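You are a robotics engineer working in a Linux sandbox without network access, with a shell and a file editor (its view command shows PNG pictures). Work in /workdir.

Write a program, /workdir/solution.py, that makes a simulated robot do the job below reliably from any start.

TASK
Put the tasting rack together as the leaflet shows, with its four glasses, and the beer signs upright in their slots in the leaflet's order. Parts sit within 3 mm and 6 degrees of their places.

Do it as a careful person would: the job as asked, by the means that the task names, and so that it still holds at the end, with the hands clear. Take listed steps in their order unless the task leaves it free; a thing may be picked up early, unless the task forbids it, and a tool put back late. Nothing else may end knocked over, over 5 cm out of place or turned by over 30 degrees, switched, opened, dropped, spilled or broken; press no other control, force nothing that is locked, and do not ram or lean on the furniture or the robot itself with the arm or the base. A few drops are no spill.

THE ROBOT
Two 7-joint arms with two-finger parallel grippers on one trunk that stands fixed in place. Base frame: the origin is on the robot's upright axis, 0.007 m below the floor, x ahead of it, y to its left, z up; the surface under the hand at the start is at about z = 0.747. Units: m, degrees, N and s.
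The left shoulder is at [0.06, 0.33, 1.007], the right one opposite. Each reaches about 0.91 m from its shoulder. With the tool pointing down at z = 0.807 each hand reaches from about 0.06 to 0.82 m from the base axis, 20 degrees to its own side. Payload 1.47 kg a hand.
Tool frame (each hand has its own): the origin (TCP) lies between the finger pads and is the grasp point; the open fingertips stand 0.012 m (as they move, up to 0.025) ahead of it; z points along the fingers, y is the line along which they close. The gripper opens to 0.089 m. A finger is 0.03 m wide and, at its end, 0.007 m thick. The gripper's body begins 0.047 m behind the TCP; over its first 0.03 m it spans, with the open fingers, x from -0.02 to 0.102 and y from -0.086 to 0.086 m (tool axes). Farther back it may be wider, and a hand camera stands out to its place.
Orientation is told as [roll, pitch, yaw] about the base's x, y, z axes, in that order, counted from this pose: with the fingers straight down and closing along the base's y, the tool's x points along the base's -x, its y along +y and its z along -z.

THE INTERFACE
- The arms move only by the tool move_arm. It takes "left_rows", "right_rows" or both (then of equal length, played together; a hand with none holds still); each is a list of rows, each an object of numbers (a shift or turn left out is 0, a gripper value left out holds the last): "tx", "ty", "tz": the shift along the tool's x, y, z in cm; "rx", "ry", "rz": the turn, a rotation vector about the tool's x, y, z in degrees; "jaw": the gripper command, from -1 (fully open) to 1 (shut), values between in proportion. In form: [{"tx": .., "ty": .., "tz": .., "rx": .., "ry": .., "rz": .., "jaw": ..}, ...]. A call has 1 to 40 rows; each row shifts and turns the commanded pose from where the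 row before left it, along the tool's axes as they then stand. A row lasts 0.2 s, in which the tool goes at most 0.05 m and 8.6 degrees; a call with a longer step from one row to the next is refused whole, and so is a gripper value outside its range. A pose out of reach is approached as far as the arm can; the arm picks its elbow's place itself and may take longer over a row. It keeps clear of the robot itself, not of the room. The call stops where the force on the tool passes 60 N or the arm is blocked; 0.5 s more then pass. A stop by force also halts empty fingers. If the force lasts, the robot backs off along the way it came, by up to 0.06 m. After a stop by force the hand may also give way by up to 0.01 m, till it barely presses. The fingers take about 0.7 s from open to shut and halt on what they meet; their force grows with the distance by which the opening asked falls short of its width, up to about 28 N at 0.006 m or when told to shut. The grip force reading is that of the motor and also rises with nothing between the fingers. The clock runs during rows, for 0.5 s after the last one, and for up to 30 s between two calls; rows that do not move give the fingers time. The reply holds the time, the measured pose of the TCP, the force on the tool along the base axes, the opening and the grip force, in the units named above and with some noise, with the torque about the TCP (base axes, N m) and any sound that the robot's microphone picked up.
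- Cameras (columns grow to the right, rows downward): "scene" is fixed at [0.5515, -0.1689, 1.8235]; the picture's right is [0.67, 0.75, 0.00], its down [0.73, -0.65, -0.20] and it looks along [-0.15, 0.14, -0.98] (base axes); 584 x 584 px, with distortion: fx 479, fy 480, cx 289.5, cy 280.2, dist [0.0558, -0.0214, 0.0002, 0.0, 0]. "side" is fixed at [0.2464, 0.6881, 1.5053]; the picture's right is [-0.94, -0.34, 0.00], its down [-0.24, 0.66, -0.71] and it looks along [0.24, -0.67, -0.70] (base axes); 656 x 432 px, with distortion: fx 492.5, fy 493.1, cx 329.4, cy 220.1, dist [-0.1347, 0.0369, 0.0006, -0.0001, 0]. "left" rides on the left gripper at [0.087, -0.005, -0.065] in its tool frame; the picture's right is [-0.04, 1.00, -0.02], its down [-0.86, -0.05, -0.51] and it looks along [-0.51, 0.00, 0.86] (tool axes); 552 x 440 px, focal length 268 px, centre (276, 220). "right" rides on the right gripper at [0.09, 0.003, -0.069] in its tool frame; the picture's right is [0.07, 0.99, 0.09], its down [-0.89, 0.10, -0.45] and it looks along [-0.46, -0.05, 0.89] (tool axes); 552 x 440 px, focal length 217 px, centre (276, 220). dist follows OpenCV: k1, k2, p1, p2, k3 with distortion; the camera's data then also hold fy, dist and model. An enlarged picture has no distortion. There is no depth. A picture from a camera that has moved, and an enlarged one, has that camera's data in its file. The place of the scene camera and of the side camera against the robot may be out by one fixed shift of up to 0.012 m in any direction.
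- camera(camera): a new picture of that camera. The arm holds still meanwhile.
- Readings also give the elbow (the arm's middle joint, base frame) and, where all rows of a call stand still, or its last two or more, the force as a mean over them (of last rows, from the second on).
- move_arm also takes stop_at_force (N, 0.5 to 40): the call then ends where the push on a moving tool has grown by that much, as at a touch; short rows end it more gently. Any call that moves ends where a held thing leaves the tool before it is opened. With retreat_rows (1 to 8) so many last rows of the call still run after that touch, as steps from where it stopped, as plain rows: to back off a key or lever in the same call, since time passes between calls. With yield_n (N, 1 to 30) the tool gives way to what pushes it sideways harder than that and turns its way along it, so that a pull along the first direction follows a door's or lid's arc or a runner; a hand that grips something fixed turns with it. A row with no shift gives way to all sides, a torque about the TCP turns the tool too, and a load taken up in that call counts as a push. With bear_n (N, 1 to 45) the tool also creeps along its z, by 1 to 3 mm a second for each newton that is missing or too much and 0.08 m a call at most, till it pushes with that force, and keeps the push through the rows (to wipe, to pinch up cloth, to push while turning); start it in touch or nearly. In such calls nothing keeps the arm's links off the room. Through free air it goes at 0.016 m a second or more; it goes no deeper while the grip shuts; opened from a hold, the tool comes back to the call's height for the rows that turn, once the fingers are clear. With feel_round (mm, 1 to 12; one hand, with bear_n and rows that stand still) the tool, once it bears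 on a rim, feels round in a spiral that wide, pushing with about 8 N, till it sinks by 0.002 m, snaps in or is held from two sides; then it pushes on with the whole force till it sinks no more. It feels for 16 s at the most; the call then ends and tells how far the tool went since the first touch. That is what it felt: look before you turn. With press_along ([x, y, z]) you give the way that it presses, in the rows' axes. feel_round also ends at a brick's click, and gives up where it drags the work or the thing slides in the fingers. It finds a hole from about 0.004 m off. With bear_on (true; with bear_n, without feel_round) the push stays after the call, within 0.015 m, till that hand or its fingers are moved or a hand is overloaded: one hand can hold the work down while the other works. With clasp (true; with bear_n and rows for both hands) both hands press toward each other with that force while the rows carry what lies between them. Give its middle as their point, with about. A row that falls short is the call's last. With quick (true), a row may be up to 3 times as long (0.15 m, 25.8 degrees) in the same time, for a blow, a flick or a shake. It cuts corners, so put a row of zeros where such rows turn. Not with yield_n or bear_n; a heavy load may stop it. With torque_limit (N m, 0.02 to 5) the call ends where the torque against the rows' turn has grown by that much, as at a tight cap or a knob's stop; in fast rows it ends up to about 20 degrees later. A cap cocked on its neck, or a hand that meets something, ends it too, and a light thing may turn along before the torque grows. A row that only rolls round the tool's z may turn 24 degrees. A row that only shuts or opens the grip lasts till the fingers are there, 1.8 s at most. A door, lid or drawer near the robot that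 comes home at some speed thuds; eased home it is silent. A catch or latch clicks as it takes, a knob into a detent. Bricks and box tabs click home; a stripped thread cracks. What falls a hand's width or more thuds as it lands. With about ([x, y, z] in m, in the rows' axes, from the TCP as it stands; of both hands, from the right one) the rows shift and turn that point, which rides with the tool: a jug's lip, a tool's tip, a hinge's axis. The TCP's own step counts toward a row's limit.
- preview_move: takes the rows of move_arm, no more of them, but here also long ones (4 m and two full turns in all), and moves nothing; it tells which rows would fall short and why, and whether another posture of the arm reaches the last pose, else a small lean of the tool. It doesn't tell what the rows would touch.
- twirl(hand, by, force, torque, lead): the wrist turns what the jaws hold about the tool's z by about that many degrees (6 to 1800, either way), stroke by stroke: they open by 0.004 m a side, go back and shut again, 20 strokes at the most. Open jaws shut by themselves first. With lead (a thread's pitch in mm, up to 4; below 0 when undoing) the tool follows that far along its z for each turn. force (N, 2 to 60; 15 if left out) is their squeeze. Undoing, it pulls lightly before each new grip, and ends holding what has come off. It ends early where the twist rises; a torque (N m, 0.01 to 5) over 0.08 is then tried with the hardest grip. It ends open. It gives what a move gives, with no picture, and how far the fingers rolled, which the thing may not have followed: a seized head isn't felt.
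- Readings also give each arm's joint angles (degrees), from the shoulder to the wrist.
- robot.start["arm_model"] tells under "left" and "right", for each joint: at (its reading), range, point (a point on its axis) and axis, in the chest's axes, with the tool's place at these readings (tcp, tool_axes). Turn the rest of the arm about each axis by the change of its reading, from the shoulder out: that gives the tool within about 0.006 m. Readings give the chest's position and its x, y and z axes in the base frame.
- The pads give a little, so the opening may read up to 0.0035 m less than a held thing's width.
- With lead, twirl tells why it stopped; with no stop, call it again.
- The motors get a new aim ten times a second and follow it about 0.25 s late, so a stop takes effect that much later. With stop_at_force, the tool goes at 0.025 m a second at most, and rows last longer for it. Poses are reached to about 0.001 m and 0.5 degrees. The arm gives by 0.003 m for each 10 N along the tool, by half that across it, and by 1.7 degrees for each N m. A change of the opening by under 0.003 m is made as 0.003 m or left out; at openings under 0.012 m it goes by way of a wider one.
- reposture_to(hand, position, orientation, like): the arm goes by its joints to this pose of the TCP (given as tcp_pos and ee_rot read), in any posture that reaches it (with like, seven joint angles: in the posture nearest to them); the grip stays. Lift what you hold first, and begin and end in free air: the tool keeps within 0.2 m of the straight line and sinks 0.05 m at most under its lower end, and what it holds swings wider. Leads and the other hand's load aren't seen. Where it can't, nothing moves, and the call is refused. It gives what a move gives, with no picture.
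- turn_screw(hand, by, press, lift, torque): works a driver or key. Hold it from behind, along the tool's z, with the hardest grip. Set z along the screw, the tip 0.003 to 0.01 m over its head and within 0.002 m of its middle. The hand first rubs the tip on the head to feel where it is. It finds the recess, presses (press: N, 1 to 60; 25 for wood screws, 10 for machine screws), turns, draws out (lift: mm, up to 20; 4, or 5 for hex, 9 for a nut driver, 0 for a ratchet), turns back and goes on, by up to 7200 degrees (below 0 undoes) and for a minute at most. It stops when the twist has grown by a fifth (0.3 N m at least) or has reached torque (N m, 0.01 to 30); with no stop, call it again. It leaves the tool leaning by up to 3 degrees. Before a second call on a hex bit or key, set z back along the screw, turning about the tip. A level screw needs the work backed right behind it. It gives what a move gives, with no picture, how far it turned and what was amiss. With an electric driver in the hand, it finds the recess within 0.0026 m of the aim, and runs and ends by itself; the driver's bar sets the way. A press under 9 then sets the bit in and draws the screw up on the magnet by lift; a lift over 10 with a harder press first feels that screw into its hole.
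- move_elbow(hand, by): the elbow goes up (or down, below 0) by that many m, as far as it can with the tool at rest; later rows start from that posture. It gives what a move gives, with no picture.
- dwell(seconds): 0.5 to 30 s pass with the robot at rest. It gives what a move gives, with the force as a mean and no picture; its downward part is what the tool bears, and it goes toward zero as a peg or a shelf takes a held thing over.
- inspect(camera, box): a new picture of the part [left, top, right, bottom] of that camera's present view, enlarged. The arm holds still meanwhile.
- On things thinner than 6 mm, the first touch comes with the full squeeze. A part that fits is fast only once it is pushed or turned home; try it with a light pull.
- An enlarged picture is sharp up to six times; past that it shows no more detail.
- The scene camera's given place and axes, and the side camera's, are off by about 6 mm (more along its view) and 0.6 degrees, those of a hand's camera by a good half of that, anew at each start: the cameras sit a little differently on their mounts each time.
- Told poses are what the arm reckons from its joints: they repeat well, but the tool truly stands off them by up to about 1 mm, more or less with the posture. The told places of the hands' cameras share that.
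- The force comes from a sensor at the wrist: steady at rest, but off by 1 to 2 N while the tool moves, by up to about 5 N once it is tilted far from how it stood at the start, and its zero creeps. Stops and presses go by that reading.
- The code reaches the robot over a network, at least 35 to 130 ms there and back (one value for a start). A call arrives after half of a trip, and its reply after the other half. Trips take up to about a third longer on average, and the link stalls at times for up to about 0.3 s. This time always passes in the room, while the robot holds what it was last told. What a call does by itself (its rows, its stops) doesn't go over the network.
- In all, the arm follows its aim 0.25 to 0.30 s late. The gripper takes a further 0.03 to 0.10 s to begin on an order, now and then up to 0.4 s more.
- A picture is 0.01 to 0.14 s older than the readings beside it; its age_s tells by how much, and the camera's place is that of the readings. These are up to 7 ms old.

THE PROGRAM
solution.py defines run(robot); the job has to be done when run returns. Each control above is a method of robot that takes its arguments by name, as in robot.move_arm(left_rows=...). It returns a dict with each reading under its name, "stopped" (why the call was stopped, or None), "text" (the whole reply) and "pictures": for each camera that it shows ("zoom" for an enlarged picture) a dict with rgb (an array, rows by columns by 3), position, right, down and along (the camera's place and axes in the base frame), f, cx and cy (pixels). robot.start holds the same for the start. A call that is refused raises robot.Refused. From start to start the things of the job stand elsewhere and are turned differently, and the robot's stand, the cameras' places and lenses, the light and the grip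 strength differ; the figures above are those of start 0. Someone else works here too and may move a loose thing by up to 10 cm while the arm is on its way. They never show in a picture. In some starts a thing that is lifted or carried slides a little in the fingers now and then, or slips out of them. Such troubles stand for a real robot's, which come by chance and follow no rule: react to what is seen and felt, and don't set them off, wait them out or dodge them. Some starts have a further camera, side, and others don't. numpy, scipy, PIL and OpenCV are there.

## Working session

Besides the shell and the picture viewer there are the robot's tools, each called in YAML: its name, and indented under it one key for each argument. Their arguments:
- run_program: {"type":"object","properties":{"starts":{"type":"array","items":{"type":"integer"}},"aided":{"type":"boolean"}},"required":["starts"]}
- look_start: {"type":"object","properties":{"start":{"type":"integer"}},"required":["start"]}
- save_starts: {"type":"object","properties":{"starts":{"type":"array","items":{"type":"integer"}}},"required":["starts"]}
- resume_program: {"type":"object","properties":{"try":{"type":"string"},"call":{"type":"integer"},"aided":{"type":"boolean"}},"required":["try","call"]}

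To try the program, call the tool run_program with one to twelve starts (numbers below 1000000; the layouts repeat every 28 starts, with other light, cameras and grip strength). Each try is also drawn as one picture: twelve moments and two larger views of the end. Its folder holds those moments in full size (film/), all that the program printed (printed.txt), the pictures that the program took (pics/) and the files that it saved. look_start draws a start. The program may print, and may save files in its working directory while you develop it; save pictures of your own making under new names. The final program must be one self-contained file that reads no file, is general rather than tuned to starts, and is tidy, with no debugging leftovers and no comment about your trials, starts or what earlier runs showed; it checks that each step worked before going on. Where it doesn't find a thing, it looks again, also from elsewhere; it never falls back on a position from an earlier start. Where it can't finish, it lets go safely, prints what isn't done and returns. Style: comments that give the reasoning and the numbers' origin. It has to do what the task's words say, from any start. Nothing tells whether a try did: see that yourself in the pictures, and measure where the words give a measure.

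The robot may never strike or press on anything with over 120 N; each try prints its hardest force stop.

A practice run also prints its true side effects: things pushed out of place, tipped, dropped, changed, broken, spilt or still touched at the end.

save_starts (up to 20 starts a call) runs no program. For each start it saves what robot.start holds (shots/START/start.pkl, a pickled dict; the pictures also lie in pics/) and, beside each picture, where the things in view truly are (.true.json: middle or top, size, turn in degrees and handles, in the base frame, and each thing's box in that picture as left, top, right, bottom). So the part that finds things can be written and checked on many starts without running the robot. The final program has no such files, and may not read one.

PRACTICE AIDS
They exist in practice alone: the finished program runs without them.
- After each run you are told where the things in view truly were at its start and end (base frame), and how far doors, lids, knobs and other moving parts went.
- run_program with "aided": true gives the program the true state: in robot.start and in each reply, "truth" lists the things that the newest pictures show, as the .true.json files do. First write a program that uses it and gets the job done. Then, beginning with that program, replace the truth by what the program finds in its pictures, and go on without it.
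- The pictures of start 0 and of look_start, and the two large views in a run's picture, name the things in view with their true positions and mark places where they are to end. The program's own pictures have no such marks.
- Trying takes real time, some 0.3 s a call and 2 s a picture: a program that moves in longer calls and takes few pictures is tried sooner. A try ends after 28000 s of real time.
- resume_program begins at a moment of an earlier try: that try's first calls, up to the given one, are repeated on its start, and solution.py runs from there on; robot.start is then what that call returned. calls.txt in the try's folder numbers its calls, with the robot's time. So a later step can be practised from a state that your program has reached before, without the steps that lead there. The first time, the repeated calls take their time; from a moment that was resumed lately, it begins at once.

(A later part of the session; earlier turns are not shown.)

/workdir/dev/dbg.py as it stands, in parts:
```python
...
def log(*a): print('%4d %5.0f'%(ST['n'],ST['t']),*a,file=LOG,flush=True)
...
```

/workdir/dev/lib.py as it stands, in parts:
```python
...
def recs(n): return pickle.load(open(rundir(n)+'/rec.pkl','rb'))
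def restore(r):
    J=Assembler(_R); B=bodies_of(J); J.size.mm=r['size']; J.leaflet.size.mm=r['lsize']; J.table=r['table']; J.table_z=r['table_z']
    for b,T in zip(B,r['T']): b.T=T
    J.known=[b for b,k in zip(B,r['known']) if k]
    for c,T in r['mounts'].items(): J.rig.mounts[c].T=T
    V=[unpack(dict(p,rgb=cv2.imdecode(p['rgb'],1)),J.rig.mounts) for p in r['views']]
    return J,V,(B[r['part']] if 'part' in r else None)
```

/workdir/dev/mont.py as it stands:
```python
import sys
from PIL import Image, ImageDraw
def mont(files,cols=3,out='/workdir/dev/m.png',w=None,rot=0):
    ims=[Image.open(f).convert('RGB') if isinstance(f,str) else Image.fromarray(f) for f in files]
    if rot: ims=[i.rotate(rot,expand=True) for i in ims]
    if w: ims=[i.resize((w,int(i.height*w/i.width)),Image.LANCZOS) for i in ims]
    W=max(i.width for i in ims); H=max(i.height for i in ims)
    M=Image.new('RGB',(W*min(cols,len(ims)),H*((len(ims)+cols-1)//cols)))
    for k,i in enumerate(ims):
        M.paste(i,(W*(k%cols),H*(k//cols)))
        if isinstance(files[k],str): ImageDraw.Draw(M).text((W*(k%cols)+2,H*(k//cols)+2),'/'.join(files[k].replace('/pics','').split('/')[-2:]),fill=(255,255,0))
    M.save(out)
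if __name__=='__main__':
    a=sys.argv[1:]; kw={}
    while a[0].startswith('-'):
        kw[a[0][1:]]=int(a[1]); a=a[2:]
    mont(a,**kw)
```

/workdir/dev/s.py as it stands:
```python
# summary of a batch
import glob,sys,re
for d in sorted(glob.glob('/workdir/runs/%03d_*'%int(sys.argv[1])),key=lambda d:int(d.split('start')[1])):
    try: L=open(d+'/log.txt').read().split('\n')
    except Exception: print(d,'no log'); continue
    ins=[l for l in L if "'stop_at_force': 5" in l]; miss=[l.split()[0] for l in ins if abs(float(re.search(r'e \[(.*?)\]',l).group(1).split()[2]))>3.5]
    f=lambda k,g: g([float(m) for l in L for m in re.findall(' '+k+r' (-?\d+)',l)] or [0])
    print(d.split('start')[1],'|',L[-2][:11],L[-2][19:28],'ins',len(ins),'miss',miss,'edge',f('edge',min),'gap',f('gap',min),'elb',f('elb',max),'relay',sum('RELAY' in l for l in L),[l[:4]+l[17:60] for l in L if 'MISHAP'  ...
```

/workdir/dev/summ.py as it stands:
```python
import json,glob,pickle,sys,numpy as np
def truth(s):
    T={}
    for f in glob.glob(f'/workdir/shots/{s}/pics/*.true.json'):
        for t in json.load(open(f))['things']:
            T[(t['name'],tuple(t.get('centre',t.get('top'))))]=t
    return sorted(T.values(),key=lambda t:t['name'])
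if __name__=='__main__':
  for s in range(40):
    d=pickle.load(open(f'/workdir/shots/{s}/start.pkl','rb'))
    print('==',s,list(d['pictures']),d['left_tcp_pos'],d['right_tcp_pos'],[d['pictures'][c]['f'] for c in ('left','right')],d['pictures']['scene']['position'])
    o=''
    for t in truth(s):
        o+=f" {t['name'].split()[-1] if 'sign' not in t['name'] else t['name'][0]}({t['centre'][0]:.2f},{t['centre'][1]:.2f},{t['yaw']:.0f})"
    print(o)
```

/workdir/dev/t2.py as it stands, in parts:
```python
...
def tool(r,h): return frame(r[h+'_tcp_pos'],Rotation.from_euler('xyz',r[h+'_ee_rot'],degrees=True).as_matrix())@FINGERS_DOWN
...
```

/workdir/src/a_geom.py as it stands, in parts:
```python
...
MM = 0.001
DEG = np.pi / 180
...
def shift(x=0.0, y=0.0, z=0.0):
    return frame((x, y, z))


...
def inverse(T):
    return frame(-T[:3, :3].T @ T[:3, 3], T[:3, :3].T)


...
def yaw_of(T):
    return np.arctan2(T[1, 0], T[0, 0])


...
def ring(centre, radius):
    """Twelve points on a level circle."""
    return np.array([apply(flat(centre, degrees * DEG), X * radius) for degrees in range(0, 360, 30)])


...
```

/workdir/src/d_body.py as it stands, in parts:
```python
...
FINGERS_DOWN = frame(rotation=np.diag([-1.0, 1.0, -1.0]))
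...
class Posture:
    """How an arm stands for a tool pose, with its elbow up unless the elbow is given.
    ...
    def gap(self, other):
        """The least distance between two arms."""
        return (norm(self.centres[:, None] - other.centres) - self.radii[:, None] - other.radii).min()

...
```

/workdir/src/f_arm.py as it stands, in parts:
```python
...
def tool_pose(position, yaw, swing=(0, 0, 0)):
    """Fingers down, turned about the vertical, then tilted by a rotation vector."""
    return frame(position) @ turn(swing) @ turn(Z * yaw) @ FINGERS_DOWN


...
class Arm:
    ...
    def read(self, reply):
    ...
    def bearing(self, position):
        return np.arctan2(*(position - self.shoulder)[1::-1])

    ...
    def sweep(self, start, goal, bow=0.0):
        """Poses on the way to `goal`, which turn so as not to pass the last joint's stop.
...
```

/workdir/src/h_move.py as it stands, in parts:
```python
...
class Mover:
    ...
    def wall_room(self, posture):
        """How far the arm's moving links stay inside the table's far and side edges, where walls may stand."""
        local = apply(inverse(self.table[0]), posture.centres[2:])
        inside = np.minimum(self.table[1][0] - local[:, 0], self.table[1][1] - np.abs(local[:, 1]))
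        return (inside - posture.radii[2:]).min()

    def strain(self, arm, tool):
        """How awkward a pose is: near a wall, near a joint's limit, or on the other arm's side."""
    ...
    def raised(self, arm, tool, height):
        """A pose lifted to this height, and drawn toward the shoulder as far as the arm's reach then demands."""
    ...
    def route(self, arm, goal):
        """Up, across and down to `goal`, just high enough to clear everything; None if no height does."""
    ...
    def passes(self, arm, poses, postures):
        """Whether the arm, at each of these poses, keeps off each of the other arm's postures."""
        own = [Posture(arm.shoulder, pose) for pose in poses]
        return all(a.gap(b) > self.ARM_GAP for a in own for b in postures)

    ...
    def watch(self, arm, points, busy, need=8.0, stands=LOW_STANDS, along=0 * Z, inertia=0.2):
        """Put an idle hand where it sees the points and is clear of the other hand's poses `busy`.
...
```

run_program:
  starts: [63,65,66,67,68,69,70,71,72,73,74,75]
  aided: true

```text
start 63: the program ran to its end; ended at 490 s after 255 calls; force stops 0; side effects: none; picture: runs/028_start63/film.png
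truly, at the start (base frame, m): tasting paddle middle [0.542, 0.134, 0.744], turned -80.0 degrees; rack upright middle [0.673, -0.269, 0.772], turned 123.0 degrees; rack upright middle [0.753, -0.216, 0.772], turned 123.0 degrees; glass rail middle [0.667, 0.081, 0.754], turned 81.0 degrees; tasting glass middle [0.451, 0.544, 0.78], turned -91.0 degrees; tasting glass middle [0.571, 0.482, 0.78], turned -173.0 degrees; tasting glass middle [0.419, 0.173, 0.78], turned 168.0 degrees; tasting glass middle [0.499, 0.368, 0.78], turned 23.0 degrees; red beer sign middle [0.65, -0.192, 0.764], turned 123.0 degrees; green beer sign middle [0.608, -0.219, 0.764], turned 123.0 degrees; yellow beer sign middle [0.733, -0.137, 0.764], turned -57.0 degrees; black beer sign middle [0.692, -0.164, 0.764], turned -57.0 degrees; wooden rest middle [0.678, 0.083, 0.742], turned -80.0 degrees; rack leaflet middle [0.839, 0.254, 0.87], turned -76.0 degrees
truly, at the end (base frame, m): tasting paddle middle [0.542, 0.134, 0.744], turned -80.0 degrees; rack upright middle [0.531, 0.314, 0.772], turned 100.0 degrees; rack upright middle [0.578, 0.038, 0.772], turned 99.0 degrees; glass rail middle [0.555, 0.175, 0.797], turned 100.0 degrees; tasting glass middle [0.569, 0.082, 0.797], turned -81.0 degrees; tasting glass middle [0.55, 0.207, 0.797], turned -163.0 degrees; tasting glass middle [0.539, 0.269, 0.797], turned 178.0 degrees; tasting glass middle [0.561, 0.144, 0.797], turned 33.0 degrees; red beer sign middle [0.486, 0.26, 0.764], turned 100.0 degrees; green beer sign middle [0.497, 0.198, 0.764], turned 100.0 degrees; yellow beer sign middle [0.507, 0.135, 0.764], turned -81.0 degrees; black beer sign middle [0.518, 0.073, 0.764], turned -80.0 degrees; rack leaflet middle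 [0.839, 0.254, 0.87], turned -76.0 degrees; wooden rest middle [0.678, 0.083, 0.742], turned -80.0 degrees; slotted block middle [0.689, -0.206, 0.744], turned -57.0 degrees
The rack is complete.
OK bygr u[(0.5), (0.5)] r[(1.4)] s[(0.8), (1.0), (0.9), (0.8)] g[(1.5), (1.4), (0.8), (0.7)]

start 65: the program ran to its end; ended at 483 s after 251 calls; force stops 0; side effects: none; picture: runs/028_start65/film.png
truly, at the start (base frame, m): tasting paddle middle [0.549, 0.047, 0.743], turned -83.0 degrees; rack upright middle [0.62, -0.327, 0.774], turned 99.0 degrees; rack upright middle [0.726, -0.311, 0.774], turned 99.0 degrees; glass rail middle [0.67, 0.066, 0.753], turned 93.0 degrees; tasting glass middle [0.537, 0.319, 0.783], turned 138.0 degrees; tasting glass middle [0.612, 0.372, 0.783], turned -149.0 degrees; tasting glass middle [0.406, 0.198, 0.783], turned 89.0 degrees; tasting glass middle [0.416, 0.345, 0.783], turned 126.0 degrees; red beer sign middle [0.632, -0.239, 0.766], turned 99.0 degrees; green beer sign middle [0.687, -0.23, 0.766], turned 99.0 degrees; yellow beer sign middle [0.743, -0.221, 0.766], turned 99.0 degrees; black beer sign middle [0.577, -0.247, 0.766], turned 99.0 degrees; wooden rest middle [0.686, 0.076, 0.74], turned -77.0 degrees
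truly, at the end (base frame, m): tasting paddle middle [0.549, 0.047, 0.743], turned -83.0 degrees; rack upright middle [0.547, 0.248, 0.774], turned 96.0 degrees; rack upright middle [0.583, -0.064, 0.774], turned 97.0 degrees; glass rail middle [0.565, 0.092, 0.802], turned 96.0 degrees; tasting glass middle [0.568, 0.057, 0.802], turned 144.0 degrees; tasting glass middle [0.562, 0.126, 0.802], turned -140.0 degrees; tasting glass middle [0.553, 0.197, 0.802], turned 93.0 degrees; tasting glass middle [0.578, -0.014, 0.802], turned 132.0 degrees; red beer sign middle [0.493, 0.191, 0.766], turned 96.0 degrees; green beer sign middle [0.501, 0.121, 0.766], turned 96.0 degrees; yellow beer sign middle [0.51, 0.05, 0.766], turned 97.0 degrees; black beer sign middle [0.518, -0.02, 0.766], turned 97.0 degrees; wooden rest middle [0.686, 0.076, 0.74], turned -77.0 degrees; rack leaflet middle [0.883, 0.194, 0.87], turned -92.0 degrees; slotted block middle [0.665, -0.271, 0.743], turned -81.0 degrees
The rack is complete.
OK bygr u[(1.0), (1.0)] r[(1.1)] s[(0.5), (0.5), (0.8), (0.5)] g[(1.0), (1.1), (1.6), (0.5)]

start 66: the program ran to its end; ended at 475 s after 258 calls; force stops 0; side effects: none; picture: runs/028_start66/film.png
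truly, at the start (base frame, m): tasting paddle middle [0.514, 0.052, 0.743], turned -97.0 degrees; rack upright middle [0.397, -0.368, 0.774], turned 103.0 degrees; rack upright middle [0.5, -0.345, 0.774], turned 103.0 degrees; glass rail middle [0.653, 0.079, 0.753], turned 73.0 degrees; tasting glass middle [0.373, 0.165, 0.782], turned -114.0 degrees; tasting glass middle [0.474, 0.435, 0.782], turned 102.0 degrees; tasting glass middle [0.556, 0.348, 0.782], turned 66.0 degrees; tasting glass middle [0.674, 0.38, 0.782], turned -180.0 degrees; red beer sign middle [0.51, -0.256, 0.765], turned 103.0 degrees; green beer sign middle [0.35, -0.293, 0.765], turned 103.0 degrees; yellow beer sign middle [0.457, -0.268, 0.765], turned 103.0 degrees; black beer sign middle [0.403, -0.28, 0.765], turned 103.0 degrees; slotted block middle [0.438, -0.31, 0.743], turned -77.0 degrees; wooden rest middle [0.655, 0.064, 0.74], turned -94.0 degrees; rack leaflet middle [0.816, -0.02, 0.871], turned -100.0 degrees
truly, at the end (base frame, m): tasting paddle middle [0.514, 0.052, 0.743], turned -97.0 degrees; rack upright middle [0.56, 0.244, 0.774], turned -97.0 degrees; rack upright middle [0.521, -0.06, 0.774], turned 83.0 degrees; glass rail middle [0.541, 0.091, 0.801], turned 83.0 degrees; tasting glass middle [0.554, 0.194, 0.801], turned -121.0 degrees; tasting glass middle [0.528, -0.013, 0.801], turned 90.0 degrees; tasting glass middle [0.546, 0.126, 0.801], turned 58.0 degrees; tasting glass middle [0.537, 0.057, 0.801], turned 176.0 degrees; red beer sign middle [0.495, 0.202, 0.765], turned 83.0 degrees; green beer sign middle [0.487, 0.133, 0.765], turned 83.0 degrees; yellow beer sign middle [0.478, 0.065, 0.765], turned 83.0 degrees; black beer sign middle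 [0.469, -0.004, 0.765], turned 83.0 degrees; wooden rest middle [0.655, 0.064, 0.74], turned -94.0 degrees; rack leaflet middle [0.816, -0.02, 0.871], turned -100.0 degrees; slotted block middle [0.438, -0.31, 0.743], turned -77.0 degrees
The rack is complete.
OK bygr u[(0.5), (0.5)] r[(1.4)] s[(0.9), (0.6), (1.0), (0.9)] g[(2.3), (1.2), (1.1), (0.9)]

start 67: the program ran to its end; ended at 475 s after 285 calls; force stops 0; side effects: none; picture: runs/028_start67/film.png
truly, at the start (base frame, m): tasting paddle middle [0.544, 0.017, 0.753], turned -103.0 degrees; rack upright middle [0.536, -0.321, 0.781], turned -96.0 degrees; rack upright middle [0.629, -0.333, 0.781], turned 82.0 degrees; glass rail middle [0.715, 0.045, 0.762], turned 61.0 degrees; tasting glass middle [0.749, 0.264, 0.788], turned 130.0 degrees; tasting glass middle [0.547, 0.347, 0.788], turned -112.0 degrees; tasting glass middle [0.46, 0.227, 0.788], turned 25.0 degrees; tasting glass middle [0.65, 0.394, 0.788], turned 5.0 degrees; red beer sign middle [0.617, -0.256, 0.773], turned -98.0 degrees; green beer sign middle [0.52, -0.243, 0.773], turned 82.0 degrees; yellow beer sign middle [0.568, -0.249, 0.773], turned 82.0 degrees; black beer sign middle [0.665, -0.262, 0.773], turned -98.0 degrees; slotted block middle [0.588, -0.285, 0.753], turned -98.0 degrees; wooden rest middle [0.691, 0.036, 0.751], turned -104.0 degrees
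truly, at the end (base frame, m): tasting paddle middle [0.545, 0.018, 0.753], turned -104.0 degrees; rack upright middle [0.605, 0.183, 0.781], turned -104.0 degrees; rack upright middle [0.54, -0.082, 0.781], turned 76.0 degrees; glass rail middle [0.573, 0.051, 0.805], turned 76.0 degrees; tasting glass middle [0.595, 0.14, 0.805], turned 116.0 degrees; tasting glass middle [0.551, -0.039, 0.805], turned -126.0 degrees; tasting glass middle [0.58, 0.08, 0.805], turned 12.0 degrees; tasting glass middle [0.564, 0.02, 0.805], turned -9.0 degrees; red beer sign middle [0.543, 0.153, 0.773], turned -104.0 degrees; green beer sign middle [0.529, 0.093, 0.773], turned 76.0 degrees; yellow beer sign middle [0.515, 0.033, 0.773], turned 76.0 degrees; black beer sign middle [0.5, -0.027, 0.773], turned -104.0 degrees; wooden rest middle [0.689, 0.037, 0.751], turned -105.0 degrees; rack leaflet middle [0.923, 0.045, 0.886], turned -96.0 degrees; slotted block middle [0.588, -0.285, 0.753], turned -97.0 degrees
The rack is complete.
OK bygr u[(0.6), (0.6)] r[(1.1)] s[(0.7), (0.9), (0.3), (0.8)] g[(1.0), (1.2), (0.6), (0.8)]

start 68: the program ran to its end; ended at 493 s after 277 calls; force stops 0; side effects: none; picture: runs/028_start68/film.png
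truly, at the start (base frame, m): tasting paddle middle [0.31, 0.119, 0.74], turned 84.0 degrees; rack upright middle [0.354, -0.365, 0.772], turned 64.0 degrees; rack upright middle [0.451, -0.412, 0.772], turned -117.0 degrees; glass rail middle [0.539, -0.023, 0.747], turned 70.0 degrees; tasting glass middle [0.456, 0.221, 0.78], turned 26.0 degrees; tasting glass middle [0.656, 0.403, 0.78], turned -105.0 degrees; tasting glass middle [0.554, 0.283, 0.78], turned 10.0 degrees; tasting glass middle [0.471, 0.352, 0.78], turned -100.0 degrees; red beer sign middle [0.364, -0.274, 0.763], turned 64.0 degrees; green beer sign middle [0.465, -0.323, 0.763], turned -116.0 degrees; yellow beer sign middle [0.516, -0.347, 0.763], turned -116.0 degrees; black beer sign middle [0.414, -0.298, 0.763], turned 64.0 degrees; slotted block middle [0.423, -0.345, 0.74], turned -116.0 degrees; wooden rest middle [0.564, 0.045, 0.736], turned -91.0 degrees; rack leaflet middle [0.731, -0.08, 0.857], turned -95.0 degrees
truly, at the end (base frame, m): tasting paddle middle [0.311, 0.119, 0.74], turned 84.0 degrees; rack upright middle [0.268, -0.078, 0.772], turned 84.0 degrees; rack upright middle [0.302, 0.236, 0.772], turned -96.0 degrees; glass rail middle [0.285, 0.079, 0.8], turned 84.0 degrees; tasting glass middle [0.281, 0.043, 0.8], turned 25.0 degrees; tasting glass middle [0.274, -0.028, 0.8], turned -111.0 degrees; tasting glass middle [0.29, 0.114, 0.8], turned 9.0 degrees; tasting glass middle [0.297, 0.186, 0.8], turned -106.0 degrees; red beer sign middle [0.333, -0.034, 0.763], turned 84.0 degrees; green beer sign middle [0.341, 0.036, 0.763], turned -96.0 degrees; yellow beer sign middle [0.349, 0.107, 0.763], turned -96.0 degrees; black beer sign middle [0.357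, 0.178, 0.763], turned 84.0 degrees; wooden rest middle [0.564, 0.045, 0.736], turned -91.0 degrees; slotted block middle [0.424, -0.345, 0.74], turned -116.0 degrees; rack leaflet middle [0.731, -0.08, 0.857], turned -95.0 degrees
Looking again: the sign does not go in.
The rack is complete.
OK bygr u[(0.3), (0.3)] r[(0.4)] s[(0.9), (0.9), (1.1), (0.6)] g[(1.0), (1.3), (0.7), (1.0)]

start 69: the program ran to its end; ended at 496 s after 255 calls; force stops 0; side effects: none; picture: runs/028_start69/film.png
truly, at the start (base frame, m): tasting paddle middle [0.496, 0.166, 0.739], turned -91.0 degrees; rack upright middle [0.428, -0.222, 0.768], turned 93.0 degrees; rack upright middle [0.528, -0.217, 0.768], turned 93.0 degrees; glass rail middle [0.721, 0.096, 0.736], turned -86.0 degrees; tasting glass middle [0.385, 0.344, 0.776], turned 59.0 degrees; tasting glass middle [0.362, 0.479, 0.776], turned 118.0 degrees; tasting glass middle [0.574, 0.534, 0.776], turned -94.0 degrees; tasting glass middle [0.58, 0.46, 0.776], turned 147.0 degrees; red beer sign middle [0.395, -0.144, 0.76], turned -87.0 degrees; green beer sign middle [0.447, -0.141, 0.76], turned 93.0 degrees; yellow beer sign middle [0.499, -0.138, 0.76], turned 93.0 degrees; black beer sign middle [0.551, -0.135, 0.76], turned -87.0 degrees; slotted block middle [0.475, -0.174, 0.739], turned -87.0 degrees; wooden rest middle [0.643, 0.192, 0.737], turned 94.0 degrees
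truly, at the end (base frame, m): tasting paddle middle [0.496, 0.166, 0.739], turned -91.0 degrees; rack upright middle [0.519, 0.352, 0.768], turned 89.0 degrees; rack upright middle [0.515, 0.06, 0.768], turned 89.0 degrees; glass rail middle [0.518, 0.206, 0.794], turned -91.0 degrees; tasting glass middle [0.52, 0.305, 0.795], turned 58.0 degrees; tasting glass middle [0.516, 0.106, 0.795], turned 116.0 degrees; tasting glass middle [0.518, 0.173, 0.795], turned -95.0 degrees; tasting glass middle [0.519, 0.238, 0.795], turned 146.0 degrees; red beer sign middle [0.462, 0.306, 0.76], turned -91.0 degrees; green beer sign middle [0.461, 0.24, 0.76], turned 89.0 degrees; yellow beer sign middle [0.46, 0.174, 0.76], turned 89.0 degrees; black beer sign middle [0.459, 0.108, 0.76], turned -91.0 degrees; wooden rest middle [0.643, 0.192, 0.737], turned 94.0 degrees; slotted block middle [0.476, -0.174, 0.739], turned -87.0 degrees; rack leaflet middle [0.873, 0.221, 0.867], turned -89.0 degrees
The rack is complete.
OK bygr u[(0.5), (0.5)] r[(1.3)] s[(0.8), (0.6), (0.5), (0.4)] g[(1.4), (1.8), (2.1), (1.9)]

start 70: the program ran to its end; ended at 613 s after 312 calls; force stops 0; side effects: none; picture: runs/028_start70/film.png
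truly, at the start (base frame, m): tasting paddle middle [0.512, 0.123, 0.751], turned -79.0 degrees; rack upright middle [0.586, -0.212, 0.779], turned -87.0 degrees; rack upright middle [0.683, -0.209, 0.779], turned 92.0 degrees; glass rail middle [0.676, 0.188, 0.757], turned 103.0 degrees; tasting glass middle [0.595, 0.48, 0.787], turned 29.0 degrees; tasting glass middle [0.415, 0.484, 0.787], turned 7.0 degrees; tasting glass middle [0.457, 0.375, 0.787], turned 143.0 degrees; tasting glass middle [0.605, 0.592, 0.787], turned 131.0 degrees; red beer sign middle [0.607, -0.134, 0.771], turned -88.0 degrees; green beer sign middle [0.657, -0.132, 0.771], turned 92.0 degrees; yellow beer sign middle [0.708, -0.131, 0.771], turned -88.0 degrees; black beer sign middle [0.557, -0.135, 0.771], turned 92.0 degrees; slotted block middle [0.633, -0.167, 0.751], turned -88.0 degrees; wooden rest middle [0.634, 0.229, 0.748], turned -82.0 degrees
truly, at the end (base frame, m): tasting paddle middle [0.512, 0.123, 0.751], turned -79.0 degrees; rack upright middle [0.497, 0.303, 0.779], turned 101.0 degrees; rack upright middle [0.551, 0.026, 0.779], turned 101.0 degrees; glass rail middle [0.524, 0.165, 0.804], turned 101.0 degrees; tasting glass middle [0.53, 0.132, 0.804], turned 40.0 degrees; tasting glass middle [0.543, 0.07, 0.804], turned 24.0 degrees; tasting glass middle [0.518, 0.195, 0.804], turned 153.0 degrees; tasting glass middle [0.507, 0.258, 0.804], turned 142.0 degrees; red beer sign middle [0.452, 0.249, 0.771], turned -79.0 degrees; green beer sign middle [0.464, 0.186, 0.771], turned 101.0 degrees; yellow beer sign middle [0.476, 0.123, 0.771], turned -79.0 degrees; black beer sign middle [0.489, 0.06, 0.771], turned 101.0 degrees; slotted block middle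 [0.633, -0.167, 0.751], turned -89.0 degrees; wooden rest middle [0.634, 0.229, 0.748], turned -83.0 degrees; rack leaflet middle [0.867, 0.168, 0.872], turned -80.0 degrees
Looking again: the sign does not go in.
Looking again: the glass is not where it should be.
The rack is complete.
OK bygr u[(0.7), (0.7)] r[(1.3)] s[(0.7), (1.2), (1.2), (1.2)] g[(0.9), (1.2), (0.9), (1.5)]

start 71: the program ran to its end; ended at 457 s after 242 calls; force stops 0; side effects: none; picture: runs/028_start71/film.png
truly, at the start (base frame, m): tasting paddle middle [0.513, 0.05, 0.756], turned -73.0 degrees; rack upright middle [0.618, -0.341, 0.787], turned 125.0 degrees; rack upright middle [0.705, -0.281, 0.787], turned 123.0 degrees; glass rail middle [0.615, 0.162, 0.766], turned -66.0 degrees; tasting glass middle [0.468, 0.463, 0.796], turned 164.0 degrees; tasting glass middle [0.357, 0.505, 0.796], turned -172.0 degrees; tasting glass middle [0.34, 0.232, 0.796], turned 98.0 degrees; tasting glass middle [0.553, 0.513, 0.796], turned -25.0 degrees; red beer sign middle [0.591, -0.257, 0.779], turned -55.0 degrees; green beer sign middle [0.681, -0.195, 0.779], turned -55.0 degrees; yellow beer sign middle [0.546, -0.289, 0.779], turned -55.0 degrees; black beer sign middle [0.636, -0.226, 0.779], turned -55.0 degrees; slotted block middle [0.634, -0.272, 0.756], turned -55.0 degrees; wooden rest middle [0.624, 0.153, 0.753], turned -82.0 degrees
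truly, at the end (base frame, m): tasting paddle middle [0.513, 0.051, 0.756], turned -73.0 degrees; rack upright middle [0.475, 0.245, 0.787], turned 107.0 degrees; rack upright middle [0.566, -0.049, 0.787], turned 107.0 degrees; glass rail middle [0.52, 0.097, 0.814], turned -73.0 degrees; tasting glass middle [0.49, 0.197, 0.815], turned 151.0 degrees; tasting glass middle [0.531, 0.063, 0.815], turned 176.0 degrees; tasting glass middle [0.51, 0.13, 0.815], turned 85.0 degrees; tasting glass middle [0.551, -0.003, 0.815], turned -38.0 degrees; red beer sign middle [0.433, 0.18, 0.779], turned -73.0 degrees; green beer sign middle [0.454, 0.114, 0.779], turned -72.0 degrees; yellow beer sign middle [0.475, 0.047, 0.779], turned -72.0 degrees; black beer sign middle [0.496, -0.019, 0.779], turned -73.0 degrees; wooden rest middle [0.625, 0.153, 0.753], turned -82.0 degrees; rack leaflet middle [0.794, 0.282, 0.876], turned -90.0 degrees; slotted block middle [0.634, -0.272, 0.756], turned -55.0 degrees
The rack is complete.
OK bygr u[(0.5), (0.5)] r[(1.6)] s[(1.0), (0.7), (0.4), (0.6)] g[(1.6), (1.9), (1.4), (0.9)]

start 72: the program ran to its end; ended at 471 s after 247 calls; force stops 0; side effects: none; picture: runs/028_start72/film.png
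truly, at the start (base frame, m): tasting paddle middle [0.486, -0.045, 0.751], turned -92.0 degrees; rack upright middle [0.555, -0.411, 0.781], turned 79.0 degrees; rack upright middle [0.656, -0.43, 0.781], turned 79.0 degrees; glass rail middle [0.626, 0.076, 0.76], turned 79.0 degrees; tasting glass middle [0.705, 0.31, 0.789], turned 61.0 degrees; tasting glass middle [0.33, 0.189, 0.789], turned -19.0 degrees; tasting glass middle [0.469, 0.438, 0.789], turned -2.0 degrees; tasting glass middle [0.4, 0.28, 0.789], turned -59.0 degrees; red beer sign middle [0.594, -0.335, 0.773], turned -101.0 degrees; green beer sign middle [0.699, -0.355, 0.773], turned -101.0 degrees; yellow beer sign middle [0.647, -0.345, 0.773], turned 79.0 degrees; black beer sign middle [0.542, -0.325, 0.773], turned 79.0 degrees; wooden rest middle [0.621, 0.067, 0.748], turned -86.0 degrees; slotted block middle [0.614, -0.375, 0.751], turned -101.0 degrees; rack leaflet middle [0.787, -0.009, 0.875], turned -89.0 degrees
truly, at the end (base frame, m): tasting paddle middle [0.487, -0.044, 0.751], turned -92.0 degrees; rack upright middle [0.514, 0.146, 0.781], turned 88.0 degrees; rack upright middle [0.504, -0.153, 0.781], turned 88.0 degrees; glass rail middle [0.509, -0.003, 0.808], turned 88.0 degrees; tasting glass middle [0.512, 0.031, 0.808], turned 58.0 degrees; tasting glass middle [0.513, 0.098, 0.808], turned -21.0 degrees; tasting glass middle [0.506, -0.105, 0.808], turned -4.0 degrees; tasting glass middle [0.508, -0.038, 0.808], turned -61.0 degrees; red beer sign middle [0.455, 0.1, 0.773], turned -92.0 degrees; green beer sign middle [0.453, 0.033, 0.773], turned -92.0 degrees; yellow beer sign middle [0.451, -0.035, 0.773], turned 88.0 degrees; black beer sign middle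 [0.448, -0.103, 0.773], turned 88.0 degrees; wooden rest middle [0.622, 0.067, 0.748], turned -86.0 degrees; rack leaflet middle [0.787, -0.009, 0.875], turned -89.0 degrees; slotted block middle [0.614, -0.375, 0.751], turned -101.0 degrees
The rack is complete.
OK bygr u[(1.1), (1.1)] r[(0.8)] s[(0.9), (0.4), (1.0), (0.8)] g[(0.7), (0.9), (2.1), (0.9)]

start 73: the program ran to its end; ended at 451 s after 241 calls; force stops 0; side effects: none; picture: runs/028_start73/film.png
truly, at the start (base frame, m): tasting paddle middle [0.484, 0.042, 0.755], turned -102.0 degrees; rack upright middle [0.467, -0.326, 0.782], turned 92.0 degrees; rack upright middle [0.562, -0.322, 0.782], turned 92.0 degrees; glass rail middle [0.668, 0.104, 0.762], turned 99.0 degrees; tasting glass middle [0.423, 0.325, 0.79], turned -20.0 degrees; tasting glass middle [0.615, 0.566, 0.79], turned -17.0 degrees; tasting glass middle [0.352, 0.06, 0.79], turned -15.0 degrees; tasting glass middle [0.519, 0.389, 0.79], turned -119.0 degrees; red beer sign middle [0.536, -0.247, 0.775], turned 92.0 degrees; green beer sign middle [0.437, -0.251, 0.775], turned -87.0 degrees; yellow beer sign middle [0.585, -0.245, 0.775], turned 92.0 degrees; black beer sign middle [0.487, -0.249, 0.775], turned 92.0 degrees; slotted block middle [0.513, -0.281, 0.755], turned -88.0 degrees; wooden rest middle [0.636, 0.125, 0.753], turned 77.0 degrees
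truly, at the end (base frame, m): tasting paddle middle [0.484, 0.043, 0.755], turned -102.0 degrees; rack upright middle [0.541, 0.212, 0.782], turned 78.0 degrees; rack upright middle [0.481, -0.059, 0.782], turned 78.0 degrees; glass rail middle [0.511, 0.076, 0.807], turned 77.0 degrees; tasting glass middle [0.532, 0.168, 0.807], turned -32.0 degrees; tasting glass middle [0.491, -0.016, 0.807], turned -30.0 degrees; tasting glass middle [0.518, 0.106, 0.807], turned -28.0 degrees; tasting glass middle [0.505, 0.046, 0.807], turned -132.0 degrees; red beer sign middle [0.479, 0.18, 0.775], turned 77.0 degrees; green beer sign middle [0.465, 0.119, 0.775], turned -103.0 degrees; yellow beer sign middle [0.452, 0.057, 0.775], turned 78.0 degrees; black beer sign middle [0.438, -0.004, 0.775], turned 78.0 degrees; wooden rest middle [0.636, 0.125, 0.753], turned 77.0 degrees; slotted block middle [0.512, -0.281, 0.755], turned -88.0 degrees; rack leaflet middle [0.88, 0.103, 0.887], turned -89.0 degrees
The rack is complete.
OK bygr u[(0.4), (0.4)] r[(0.7)] s[(0.9), (0.7), (1.1), (0.7)] g[(0.7), (0.9), (1.2), (0.9)]

start 74: the program ran to its end; ended at 447 s after 245 calls; force stops 0; side effects: none; picture: runs/028_start74/film.png
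truly, at the start (base frame, m): tasting paddle middle [0.578, -0.067, 0.743], turned -76.0 degrees; rack upright middle [0.694, -0.469, 0.772], turned 94.0 degrees; rack upright middle [0.797, -0.462, 0.772], turned 94.0 degrees; glass rail middle [0.714, -0.024, 0.752], turned -67.0 degrees; tasting glass middle [0.713, 0.252, 0.781], turned -32.0 degrees; tasting glass middle [0.416, 0.269, 0.781], turned -12.0 degrees; tasting glass middle [0.602, 0.36, 0.781], turned -128.0 degrees; tasting glass middle [0.54, 0.19, 0.781], turned -47.0 degrees; red beer sign middle [0.767, -0.381, 0.764], turned 94.0 degrees; green beer sign middle [0.713, -0.385, 0.764], turned -86.0 degrees; yellow beer sign middle [0.82, -0.378, 0.764], turned 94.0 degrees; black beer sign middle [0.66, -0.389, 0.764], turned -86.0 degrees
truly, at the end (base frame, m): tasting paddle middle [0.578, -0.067, 0.743], turned -76.0 degrees; rack upright middle [0.55, 0.124, 0.772], turned 104.0 degrees; rack upright middle [0.625, -0.167, 0.772], turned 104.0 degrees; glass rail middle [0.588, -0.022, 0.799], turned -76.0 degrees; tasting glass middle [0.563, 0.076, 0.799], turned -18.0 degrees; tasting glass middle [0.614, -0.12, 0.799], turned 33.0 degrees; tasting glass middle [0.58, 0.012, 0.799], turned -113.0 degrees; tasting glass middle [0.597, -0.055, 0.799], turned -32.0 degrees; red beer sign middle [0.507, 0.063, 0.764], turned 104.0 degrees; green beer sign middle [0.524, -0.003, 0.764], turned -75.0 degrees; yellow beer sign middle [0.54, -0.069, 0.764], turned 105.0 degrees; black beer sign middle [0.557, -0.134, 0.764], turned -76.0 degrees; wooden rest middle [0.729, -0.018, 0.74], turned -83.0 degrees; rack leaflet middle [0.904, 0.006, 0.858], turned -82.0 degrees; slotted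 block middle [0.742, -0.418, 0.743], turned -86.0 degrees
The rack is complete.
OK bygr u[(1.1), (1.1)] r[(1.1)] s[(0.5), (0.7), (0.6), (0.7)] g[(1.2), (1.3), (1.2), (1.2)]

start 75: the program ran to its end; ended at 437 s after 250 calls; force stops 0; side effects: none; picture: runs/028_start75/film.png
truly, at the start (base frame, m): tasting paddle middle [0.588, -0.055, 0.743], turned -70.0 degrees; rack upright middle [0.529, -0.417, 0.773], turned 94.0 degrees; rack upright middle [0.629, -0.414, 0.773], turned 92.0 degrees; glass rail middle [0.773, -0.034, 0.752], turned 84.0 degrees; tasting glass middle [0.559, 0.269, 0.781], turned 133.0 degrees; tasting glass middle [0.374, 0.237, 0.781], turned 55.0 degrees; tasting glass middle [0.435, 0.34, 0.781], turned -91.0 degrees; tasting glass middle [0.705, 0.212, 0.781], turned 115.0 degrees; red beer sign middle [0.498, -0.338, 0.765], turned -87.0 degrees; green beer sign middle [0.603, -0.334, 0.765], turned -88.0 degrees; yellow beer sign middle [0.55, -0.336, 0.765], turned 92.0 degrees; black beer sign middle [0.655, -0.333, 0.765], turned 92.0 degrees; slotted block middle [0.578, -0.371, 0.743], turned -88.0 degrees; wooden rest middle [0.741, -0.016, 0.74], turned -85.0 degrees
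truly, at the end (base frame, m): tasting paddle middle [0.588, -0.055, 0.743], turned -70.0 degrees; rack upright middle [0.544, 0.128, 0.773], turned 110.0 degrees; rack upright middle [0.643, -0.148, 0.773], turned 110.0 degrees; glass rail middle [0.594, -0.01, 0.799], turned 110.0 degrees; tasting glass middle [0.561, 0.084, 0.799], turned 123.0 degrees; tasting glass middle [0.605, -0.043, 0.799], turned 45.0 degrees; tasting glass middle [0.627, -0.105, 0.799], turned -71.0 degrees; tasting glass middle [0.584, 0.021, 0.799], turned 105.0 degrees; red beer sign middle [0.507, 0.064, 0.765], turned -70.0 degrees; green beer sign middle [0.53, 0.001, 0.765], turned -70.0 degrees; yellow beer sign middle [0.552, -0.061, 0.765], turned 110.0 degrees; black beer sign middle [0.575, -0.123, 0.765], turned 110.0 degrees; wooden rest middle [0.74, -0.015, 0.74], turned -85.0 degrees; rack leaflet middle [0.942, -0.045, 0.862], turned -86.0 degrees; slotted block middle [0.577, -0.37, 0.743], turned -88.0 degrees
The rack is complete.
OK bygr u[(0.6), (0.6)] r[(0.5)] s[(1.2), (1.2), (1.7), (1.2)] g[(1.4), (1.9), (1.9), (1.4)]
```

```bash
cd /workdir && python3 dev/s.py 28 | cut -c1-190; cat > dev/v.sh <<'E'
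#!/bin/bash
awk -v a=$2 -v b=$3 '$1>=a && $1<=b' runs/$1/log.txt | sed -E "s/array//g; s/ +/ /g; s/ M \[[^]]*\]//; s/spin.*gap -?[0-9]+//; s/\[\(\[.*//; s/'stop_at_force': //; s/\(right hand\)|\(left hand\)//; s/the force on the tool //; s/', '/:/g" | cut -c1-${4:-135}
E
chmod +x dev/v.sh
```

```text
63 |  252   489  OK bygr u ins 12 miss [] edge 62.0 gap 38.0 elb 78.0 relay 1 []
65 |  248   482  OK bygr u ins 11 miss [] edge 27.0 gap 36.0 elb 36.0 relay 0 []
66 |  255   474  OK bygr u ins 12 miss ['171'] edge 52.0 gap 37.0 elb 52.0 relay 0 []
67 |  282   474  OK bygr u ins 11 miss [] edge 44.0 gap 41.0 elb 51.0 relay 0 []
68 |  274   492  OK bygr u ins 13 miss ['173'] edge 65.0 gap 31.0 elb 28.0 relay 0 [' 174 the sign does not go in']
69 |  252   495  OK bygr u ins 11 miss [] edge -11.0 gap 25.0 elb 45.0 relay 0 []
70 |  309   612  OK bygr u ins 14 miss ['115', '200'] edge 24.0 gap 31.0 elb 61.0 relay 0 [' 116 the sign does not go in', ' 277 the glass is not where it should be']
71 |  239   456  OK bygr u ins 11 miss [] edge 62.0 gap 31.0 elb 72.0 relay 0 []
72 |  244   470  OK bygr u ins 11 miss [] edge 63.0 gap 31.0 elb 54.0 relay 0 []
73 |  238   450  OK bygr u ins 11 miss [] edge 47.0 gap 33.0 elb 54.0 relay 0 []
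74 |  242   447  OK bygr u ins 11 miss [] edge 19.0 gap 36.0 elb 76.0 relay 0 []
75 |  247   436  OK bygr u ins 11 miss [] edge 13.0 gap 36.0 elb 51.0 relay 0 []
```

```bash
cd /workdir && dev/v.sh 028_start68 166 186; echo; dev/v.sh 028_start70 109 126; echo; awk '{for(i=1;i<=NF;i++) if($i=="edge" && $(i+1)<5) print}' runs/028_start69/log.txt | cut -c1-200
```

```text
 166 295 r 12 [ 0.364 -0.274 0.799] e [ 0.3 0.2 -1.2] w21.3 F [ 0.4 -0.6 0.6]  {6} 
 167 297 r 3 [ 0.363 -0.274 0.799] e [-0. -0. -0.8] w5.6 F [ 0.1 -0.7 0.3]  
 168 298 r 4 [ 0.364 -0.274 0.817] e [-0.1 0.3 0.1] w5.3 F [ 0.5 -0.7 -0.1]  {20} 
 169 302 r 14 [ 0.333 -0.034 0.828] e [-0.1 0.1 -0.2] w5.3 F [ 0.4 -0.4 0.2]  
 171 302 paddle#54 [ 0.1 0.1 -0. ] [('r:0.90/43'), ('l:0.94/143')] 
 171 302 measure#55 sign [-0.1 -0.4 0.3 0.5 0.1 0. ] [('r:0.92/36'), ('l:1.00/39')] [-0.7 -0.2 -0.2]
 172 304 r 4 [ 0.334 -0.034 0.818] e [-0.1 0.2 -0.9] w5.3 F [ 0.2 -0.3 -0.2]  
 173 306 r 11 [ 0.334 -0.034 0.803] e [ 0.8 0.5 -5.7] w5.3 F [ 0.4 -0.5 0.4]  {5} stopped in row 11 : changed by as much as was asked; 
 174 308 r 3 [ 0.333 -0.035 0.817] e [-0.7 -0.3 0. ] w5.3 F [ 0.2 -0.5 -0.1]  
 174 308 MISHAP the sign does not go in
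 175 311 r 14 [ 0.364 -0.274 0.828] e [ 0.2 -0.1 -0.7] w5.3 F [-0.1 -0.7 0.1]  
 177 311 block#56 [ 0.2 -0. -0.1] [('r:1.00/108'), ('l:0.99/80')] 
 177 311 measure#57 sign [ 0.9 -0.1 -6. -0.4 -0.1 -0. ] [('r:0.88/36'), ('l:1.00/34')] [-0.2 0.4 0. ]
 178 313 r 3 [ 0.364 -0.274 0.824] e [-0.4 0.2 -0.6] w5.3 F [ 0.5 -0.5 0.1]  
 179 316 r 11 [ 0.365 -0.274 0.805] e [ 0. 0.6 -2.3] w5.3 F [ 0.3 -0.4 0.2]  {5} stopped in row 11 : changed by as much as was asked; t
 180 317 r 3 [ 0.365 -0.274 0.805] e [-0. 0. -0.1] w16.0 F [ 0.3 -0.5 0.1]  
 181 319 r 6 [ 0.364 -0.274 0.861] e [-0.4 -0.4 -0.4] w16.0 F [ 0.4 -0.7 -0.2]  
 182 321 r 3 [ 0.364 -0.274 0.861] e [-0.2 -0.1 -0.1] w88.7 F [ 0.4 -0.7 -0.1]  
 184 321 guess#58 0.93 [ 0.365 -0.273 0.751] [-0.01 -0. 1. ] lr [0.5 0.9 0.8]
 184 321 FOUND sign [ 0.365 -0.273 0.751] [-0. -0. 1.] [0.5 0.9 0.8]
 184 321 PLAN sign 2.51 right w50 (270, -12, 0) [ 0. 5. 37.] from [ 0.365 -0.273 0.751] to [ 0.333 -0.034 0.75 ] paddle 
 185 324 l 7 [0.506 0.066 0.92 ] e [0.3 0.1 0.5] w88.7 F [-0.4 0. -0.4]  
 186 328 r 15 [ 0.369 -0.276 0.832] e [ 0.5 -0.2 0.2] w88.7 F [ 0. -0.5 0.1]  

 109 234 r 4 [ 0.607 -0.133 0.82 ] e [ 0.1 -0.2 0.2] w4.9 F [-0.4 0.1 -0.1]  {20} 
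 110 239 r 22 [0.453 0.249 0.829] e [-0. 0.9 0.6] w4.9 F [-0.5 -0.1 0. ]  
 111 240 repost l [-13.618 -42.511 0. 158.26 0.15 64.285 121.138] [-15. -42.5 1.2 158.2 1.1 64.4 120.3] [0.312 0.391 0.933]
 113 240 paddle#36 [-0.2 -0.2 -0. ] [('r:0.95/40'), ('l:0.99/163')] 
 113 240 measure#37 sign [ 0.5 -0. 0.3 0.2 0.2 0.3] [('r:0.89/45'), ('l:0.89/44')] [ 0. 0.1 -0.6]
 114 242 r 4 [0.452 0.249 0.82 ] e [ 0.1 -0.5 -0.3] w4.9 F [-0.3 -0.1 0.1]  
 115 245 r 10 [0.452 0.249 0.806] e [ 0.1 -0.1 -5.3] w4.9 F [-0.3 -0.2 0.8]  {5} stopped in row 10 : changed by as much as was asked; t
 116 246 r 3 [0.452 0.25 0.82 ] e [ 0.3 -0.4 -0.1] w4.9 F [-0.4 0.1 -0.1]  
 116 246 MISHAP the sign does not go in
 117 252 r 22 [ 0.608 -0.133 0.829] e [0.2 0.3 0.9] w4.9 F [-0.4 0.4 0.5]  
 119 263 l 47 [ 0.347 -0.063 0.962] e [-0.1 0.2 -0.2] w88.8 F [ 0.4 0.3 -0.1]  
 121 263 block#38 [0.4 0.5 0.1] [('r:0.95/147'), ('l:1.00/184')] 
 121 263 measure#39 sign [ 0. 0.6 -3.5 -0.4 0.4 0.6] [('r:0.93/35'), ('l:0.95/45')] [ 0.3 0.5 -0.4]
 122 265 r 3 [ 0.607 -0.133 0.824] e [-0.2 -0.6 -0.7] w4.9 F [-0.7 0.1 0.3]  
 123 267 r 10 [ 0.607 -0.133 0.806] e [-0.2 0.2 -1.6] w4.9 F [-0.9 0. 2.6]  {5} 
 124 269 r 3 [ 0.607 -0.133 0.804] e [-0.5 -0.2 0.1] w14.9 F [-0.7 0. 0.1]  
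 125 271 r 6 [ 0.607 -0.133 0.86 ] e [-0.1 0. -0.5] w14.9 F [-0.5 0.2 -0.1]  
 126 272 r 3 [ 0.607 -0.133 0.86 ] e [ 0.2 0.1 -0.3] w88.8 F [-0.4 0.2 0.1]  

  46    98     r 25 [ 0.549 -0.35   1.011] e [ 0.1 -0.6 -0.9] w88.8 F [-0.3 -0.5  0. ] M [0.09, -0.06, 0.0] spin 270 elb 0 edge -11 j3 2 j6 71 gap 39   
```

```bash
cd /workdir && grep -E "measure#1[0-9]|PLAN upright" runs/028_start69/log.txt | cut -c1-120 | head -3; awk '$1>=38 && $1<=46' runs/028_start69/log.txt | grep -E " [lr] [0-9]+ \[" | sed -E 's/ e \[.*spin/ spin/' | cut -c1-110; cat > dev/t22.py <<'E'
exec(open('/workdir/dev/lib.py').read())
R=recs('28_69'); k=[i for i,r in enumerate(R) if r['tag']=='measure'][0]
J,V,part=restore(R[k])
for v in V:
    a=J.rig.arms[v.cam]; a.tool=a.command=v.told@inverse(J.rig.brackets[v.cam]); 
    a.tool=a.command=tool_pose({'left':(0.428,-0.222,0.823),'right':(0.661,-0.178,1.06)}[v.cam],yaw_of(a.tool@FINGERS_DOWN)); a.posture=Posture(a.shoulder,a.tool); print(v.cam,a.tool[:3,3],a.posture.spin/DEG)
a=J.rig.arms['left']; a.width=0.012; a.load=part; part.T=shift(z=0.02)@part.T; a.in_hand=inverse(a.tool)@part.T
goal=tool_pose((0.519,0.353,0.834),a.bearing(np.array([0.519,0.353,0.8]))+176*DEG)
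path=J.route(a,goal)
for p in path[:14]: print(p[:3,3].round(3),round(Posture(a.shoulder,p).gap(a.other.posture)/MM),end=' | ')
E
python3 dev/t22.py
```

```text
  37    77 PLAN upright 2.51 left w12 (180, 0, 0) [ 0.  0. 52.] from [ 0.428 -0.222  0.748] to [0.519 0.352 0.748] paddl
  41    84   measure#18 upright [-0.5 -0.1 -0.1 -0.2 -0.1 -0.2] [('l', '0.80/44'), ('r', '0.93/42')] [-0.4 -0.3  0.2]
  57   120 PLAN upright 1.35 right w12 (180, 0, 0) [ 0.  0. 52.] from [ 0.528 -0.216  0.748] to [0.514 0.06  0.748] padd
  38    80     r 9 [ 0.662 -0.18   1.06 ] spin 91 elb -7 edge 87 j3 -7 j6 91 gap 251   
  39    84     l 17 [ 0.427 -0.222  0.846] spin 240 elb 15 edge 156 j3 15 j6 64 gap 47   
  42    86     l 4 [ 0.428 -0.222  0.844] spin 239 elb 14 edge 157 j3 15 j6 64 gap 47   
  43    89     l 12 [ 0.428 -0.222  0.801] spin 240 elb 16 edge 156 j3 14 j6 59 gap 85 {'stop_at_force': 6}  
  44    90     l 3 [ 0.428 -0.222  0.801] spin 239 elb 16 edge 157 j3 14 j6 58 gap 87   
  45    92     l 5 [ 0.428 -0.222  0.821] spin 239 elb 15 edge 157 j3 14 j6 60 gap 70 {'stop_at_force': 20}  
  46    98     r 25 [ 0.549 -0.35   1.011] spin 270 elb 0 edge -11 j3 2 j6 71 gap 39   
left [ 0.428 -0.222  0.823] 240.9075099135891
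right [ 0.661 -0.178  1.06 ] 83.23416004607166
[ 0.428 -0.222  0.834] 59 | [ 0.428 -0.222  0.856] 38 | [ 0.428 -0.222  0.89 ] 8 | [ 0.428 -0.222  0.912] -11 | [ 0.428 -0.222  0.923] -20 | [ 0.43  -0.208  0.923] -14 | [ 0.434 -0.181  0.923] 1 | [ 0.441 -0.14   0.923] 31 | [ 0.448 -0.099  0.923] 54 | [ 0.454 -0.058  0.923] 76 | [ 0.46  -0.017  0.923] 105 | [0.467 0.024 0.923] 137 | [0.474 0.066 0.923] 172 | [0.48  0.107 0.923] 209 | 
```

```bash
cd /workdir && cat >> dev/t22.py <<'E'
print()
take=shift(z=0.023)@a.command; a.load=None
a.tool=a.command=tool_pose((0.45,0.3,1.03),np.pi); a.posture=Posture(a.shoulder,a.tool)
J.untwist=lambda *a,**k:None
def roam(arm,path,w): p=Posture(arm.shoulder,path[-1]); print('->',path[-1][:3,3],p.spin/DEG,J.wall_room(p),J.strain(arm,path[-1]))
J.roam=roam
high=[J.raised(a,p,J.table_z+0.2) for p in (take,goal)]
st=[a.command,take,*high,goal]; busy=[p for x,y in zip(st,st[1:]) for p in a.sweep(x,y)]+a.sweep(take,goal)
t=time.time(); J.watch(a.other,ring(goal[:3,3]-0.05*Z,0.03),busy); print(time.time()-t,len(busy))
r=a.other; P=[Posture(a.shoulder,p) for p in busy[::2]]; out=[]
for x,y,z,s in itertools.product(np.arange(0.3,0.8,0.05),np.arange(-0.45,-0.1,0.04),(0.2,0.28,0.4,0.5),(90,180,270)):
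    T=tool_pose((x,y,J.table_z+z),r.bearing(np.array([x,y,0]))+s*DEG); c=J.strain(r,T)
    if c<20 and J.passes(r,[T],P): out.append((round(c,1),round(x,2),round(y,2),z,s))
print(np.array(sorted(out)[:12]))
E
python3 dev/t22.py | tail -n +4
```

```text
-> [ 0.3  -0.35  1.01] 180.0 0.008009753645138395 0.857892036668682
0.10080504417419434 56
[[  0.     0.3   -0.29   0.5  180.  ]
 [  0.     0.6   -0.29   0.4   90.  ]
 [  0.     0.6   -0.29   0.4  180.  ]
 [  0.     0.6   -0.29   0.4  270.  ]
 [  0.     0.6   -0.25   0.4   90.  ]
 [  0.     0.6   -0.25   0.4  180.  ]
 [  0.     0.6   -0.25   0.4  270.  ]
 [  0.1    0.6   -0.21   0.4  180.  ]
 [  0.2    0.3   -0.33   0.5  180.  ]
 [  0.2    0.3   -0.33   0.5  270.  ]
 [  0.3    0.35  -0.33   0.5  270.  ]
 [  0.3    0.6   -0.17   0.4  180.  ]]
```

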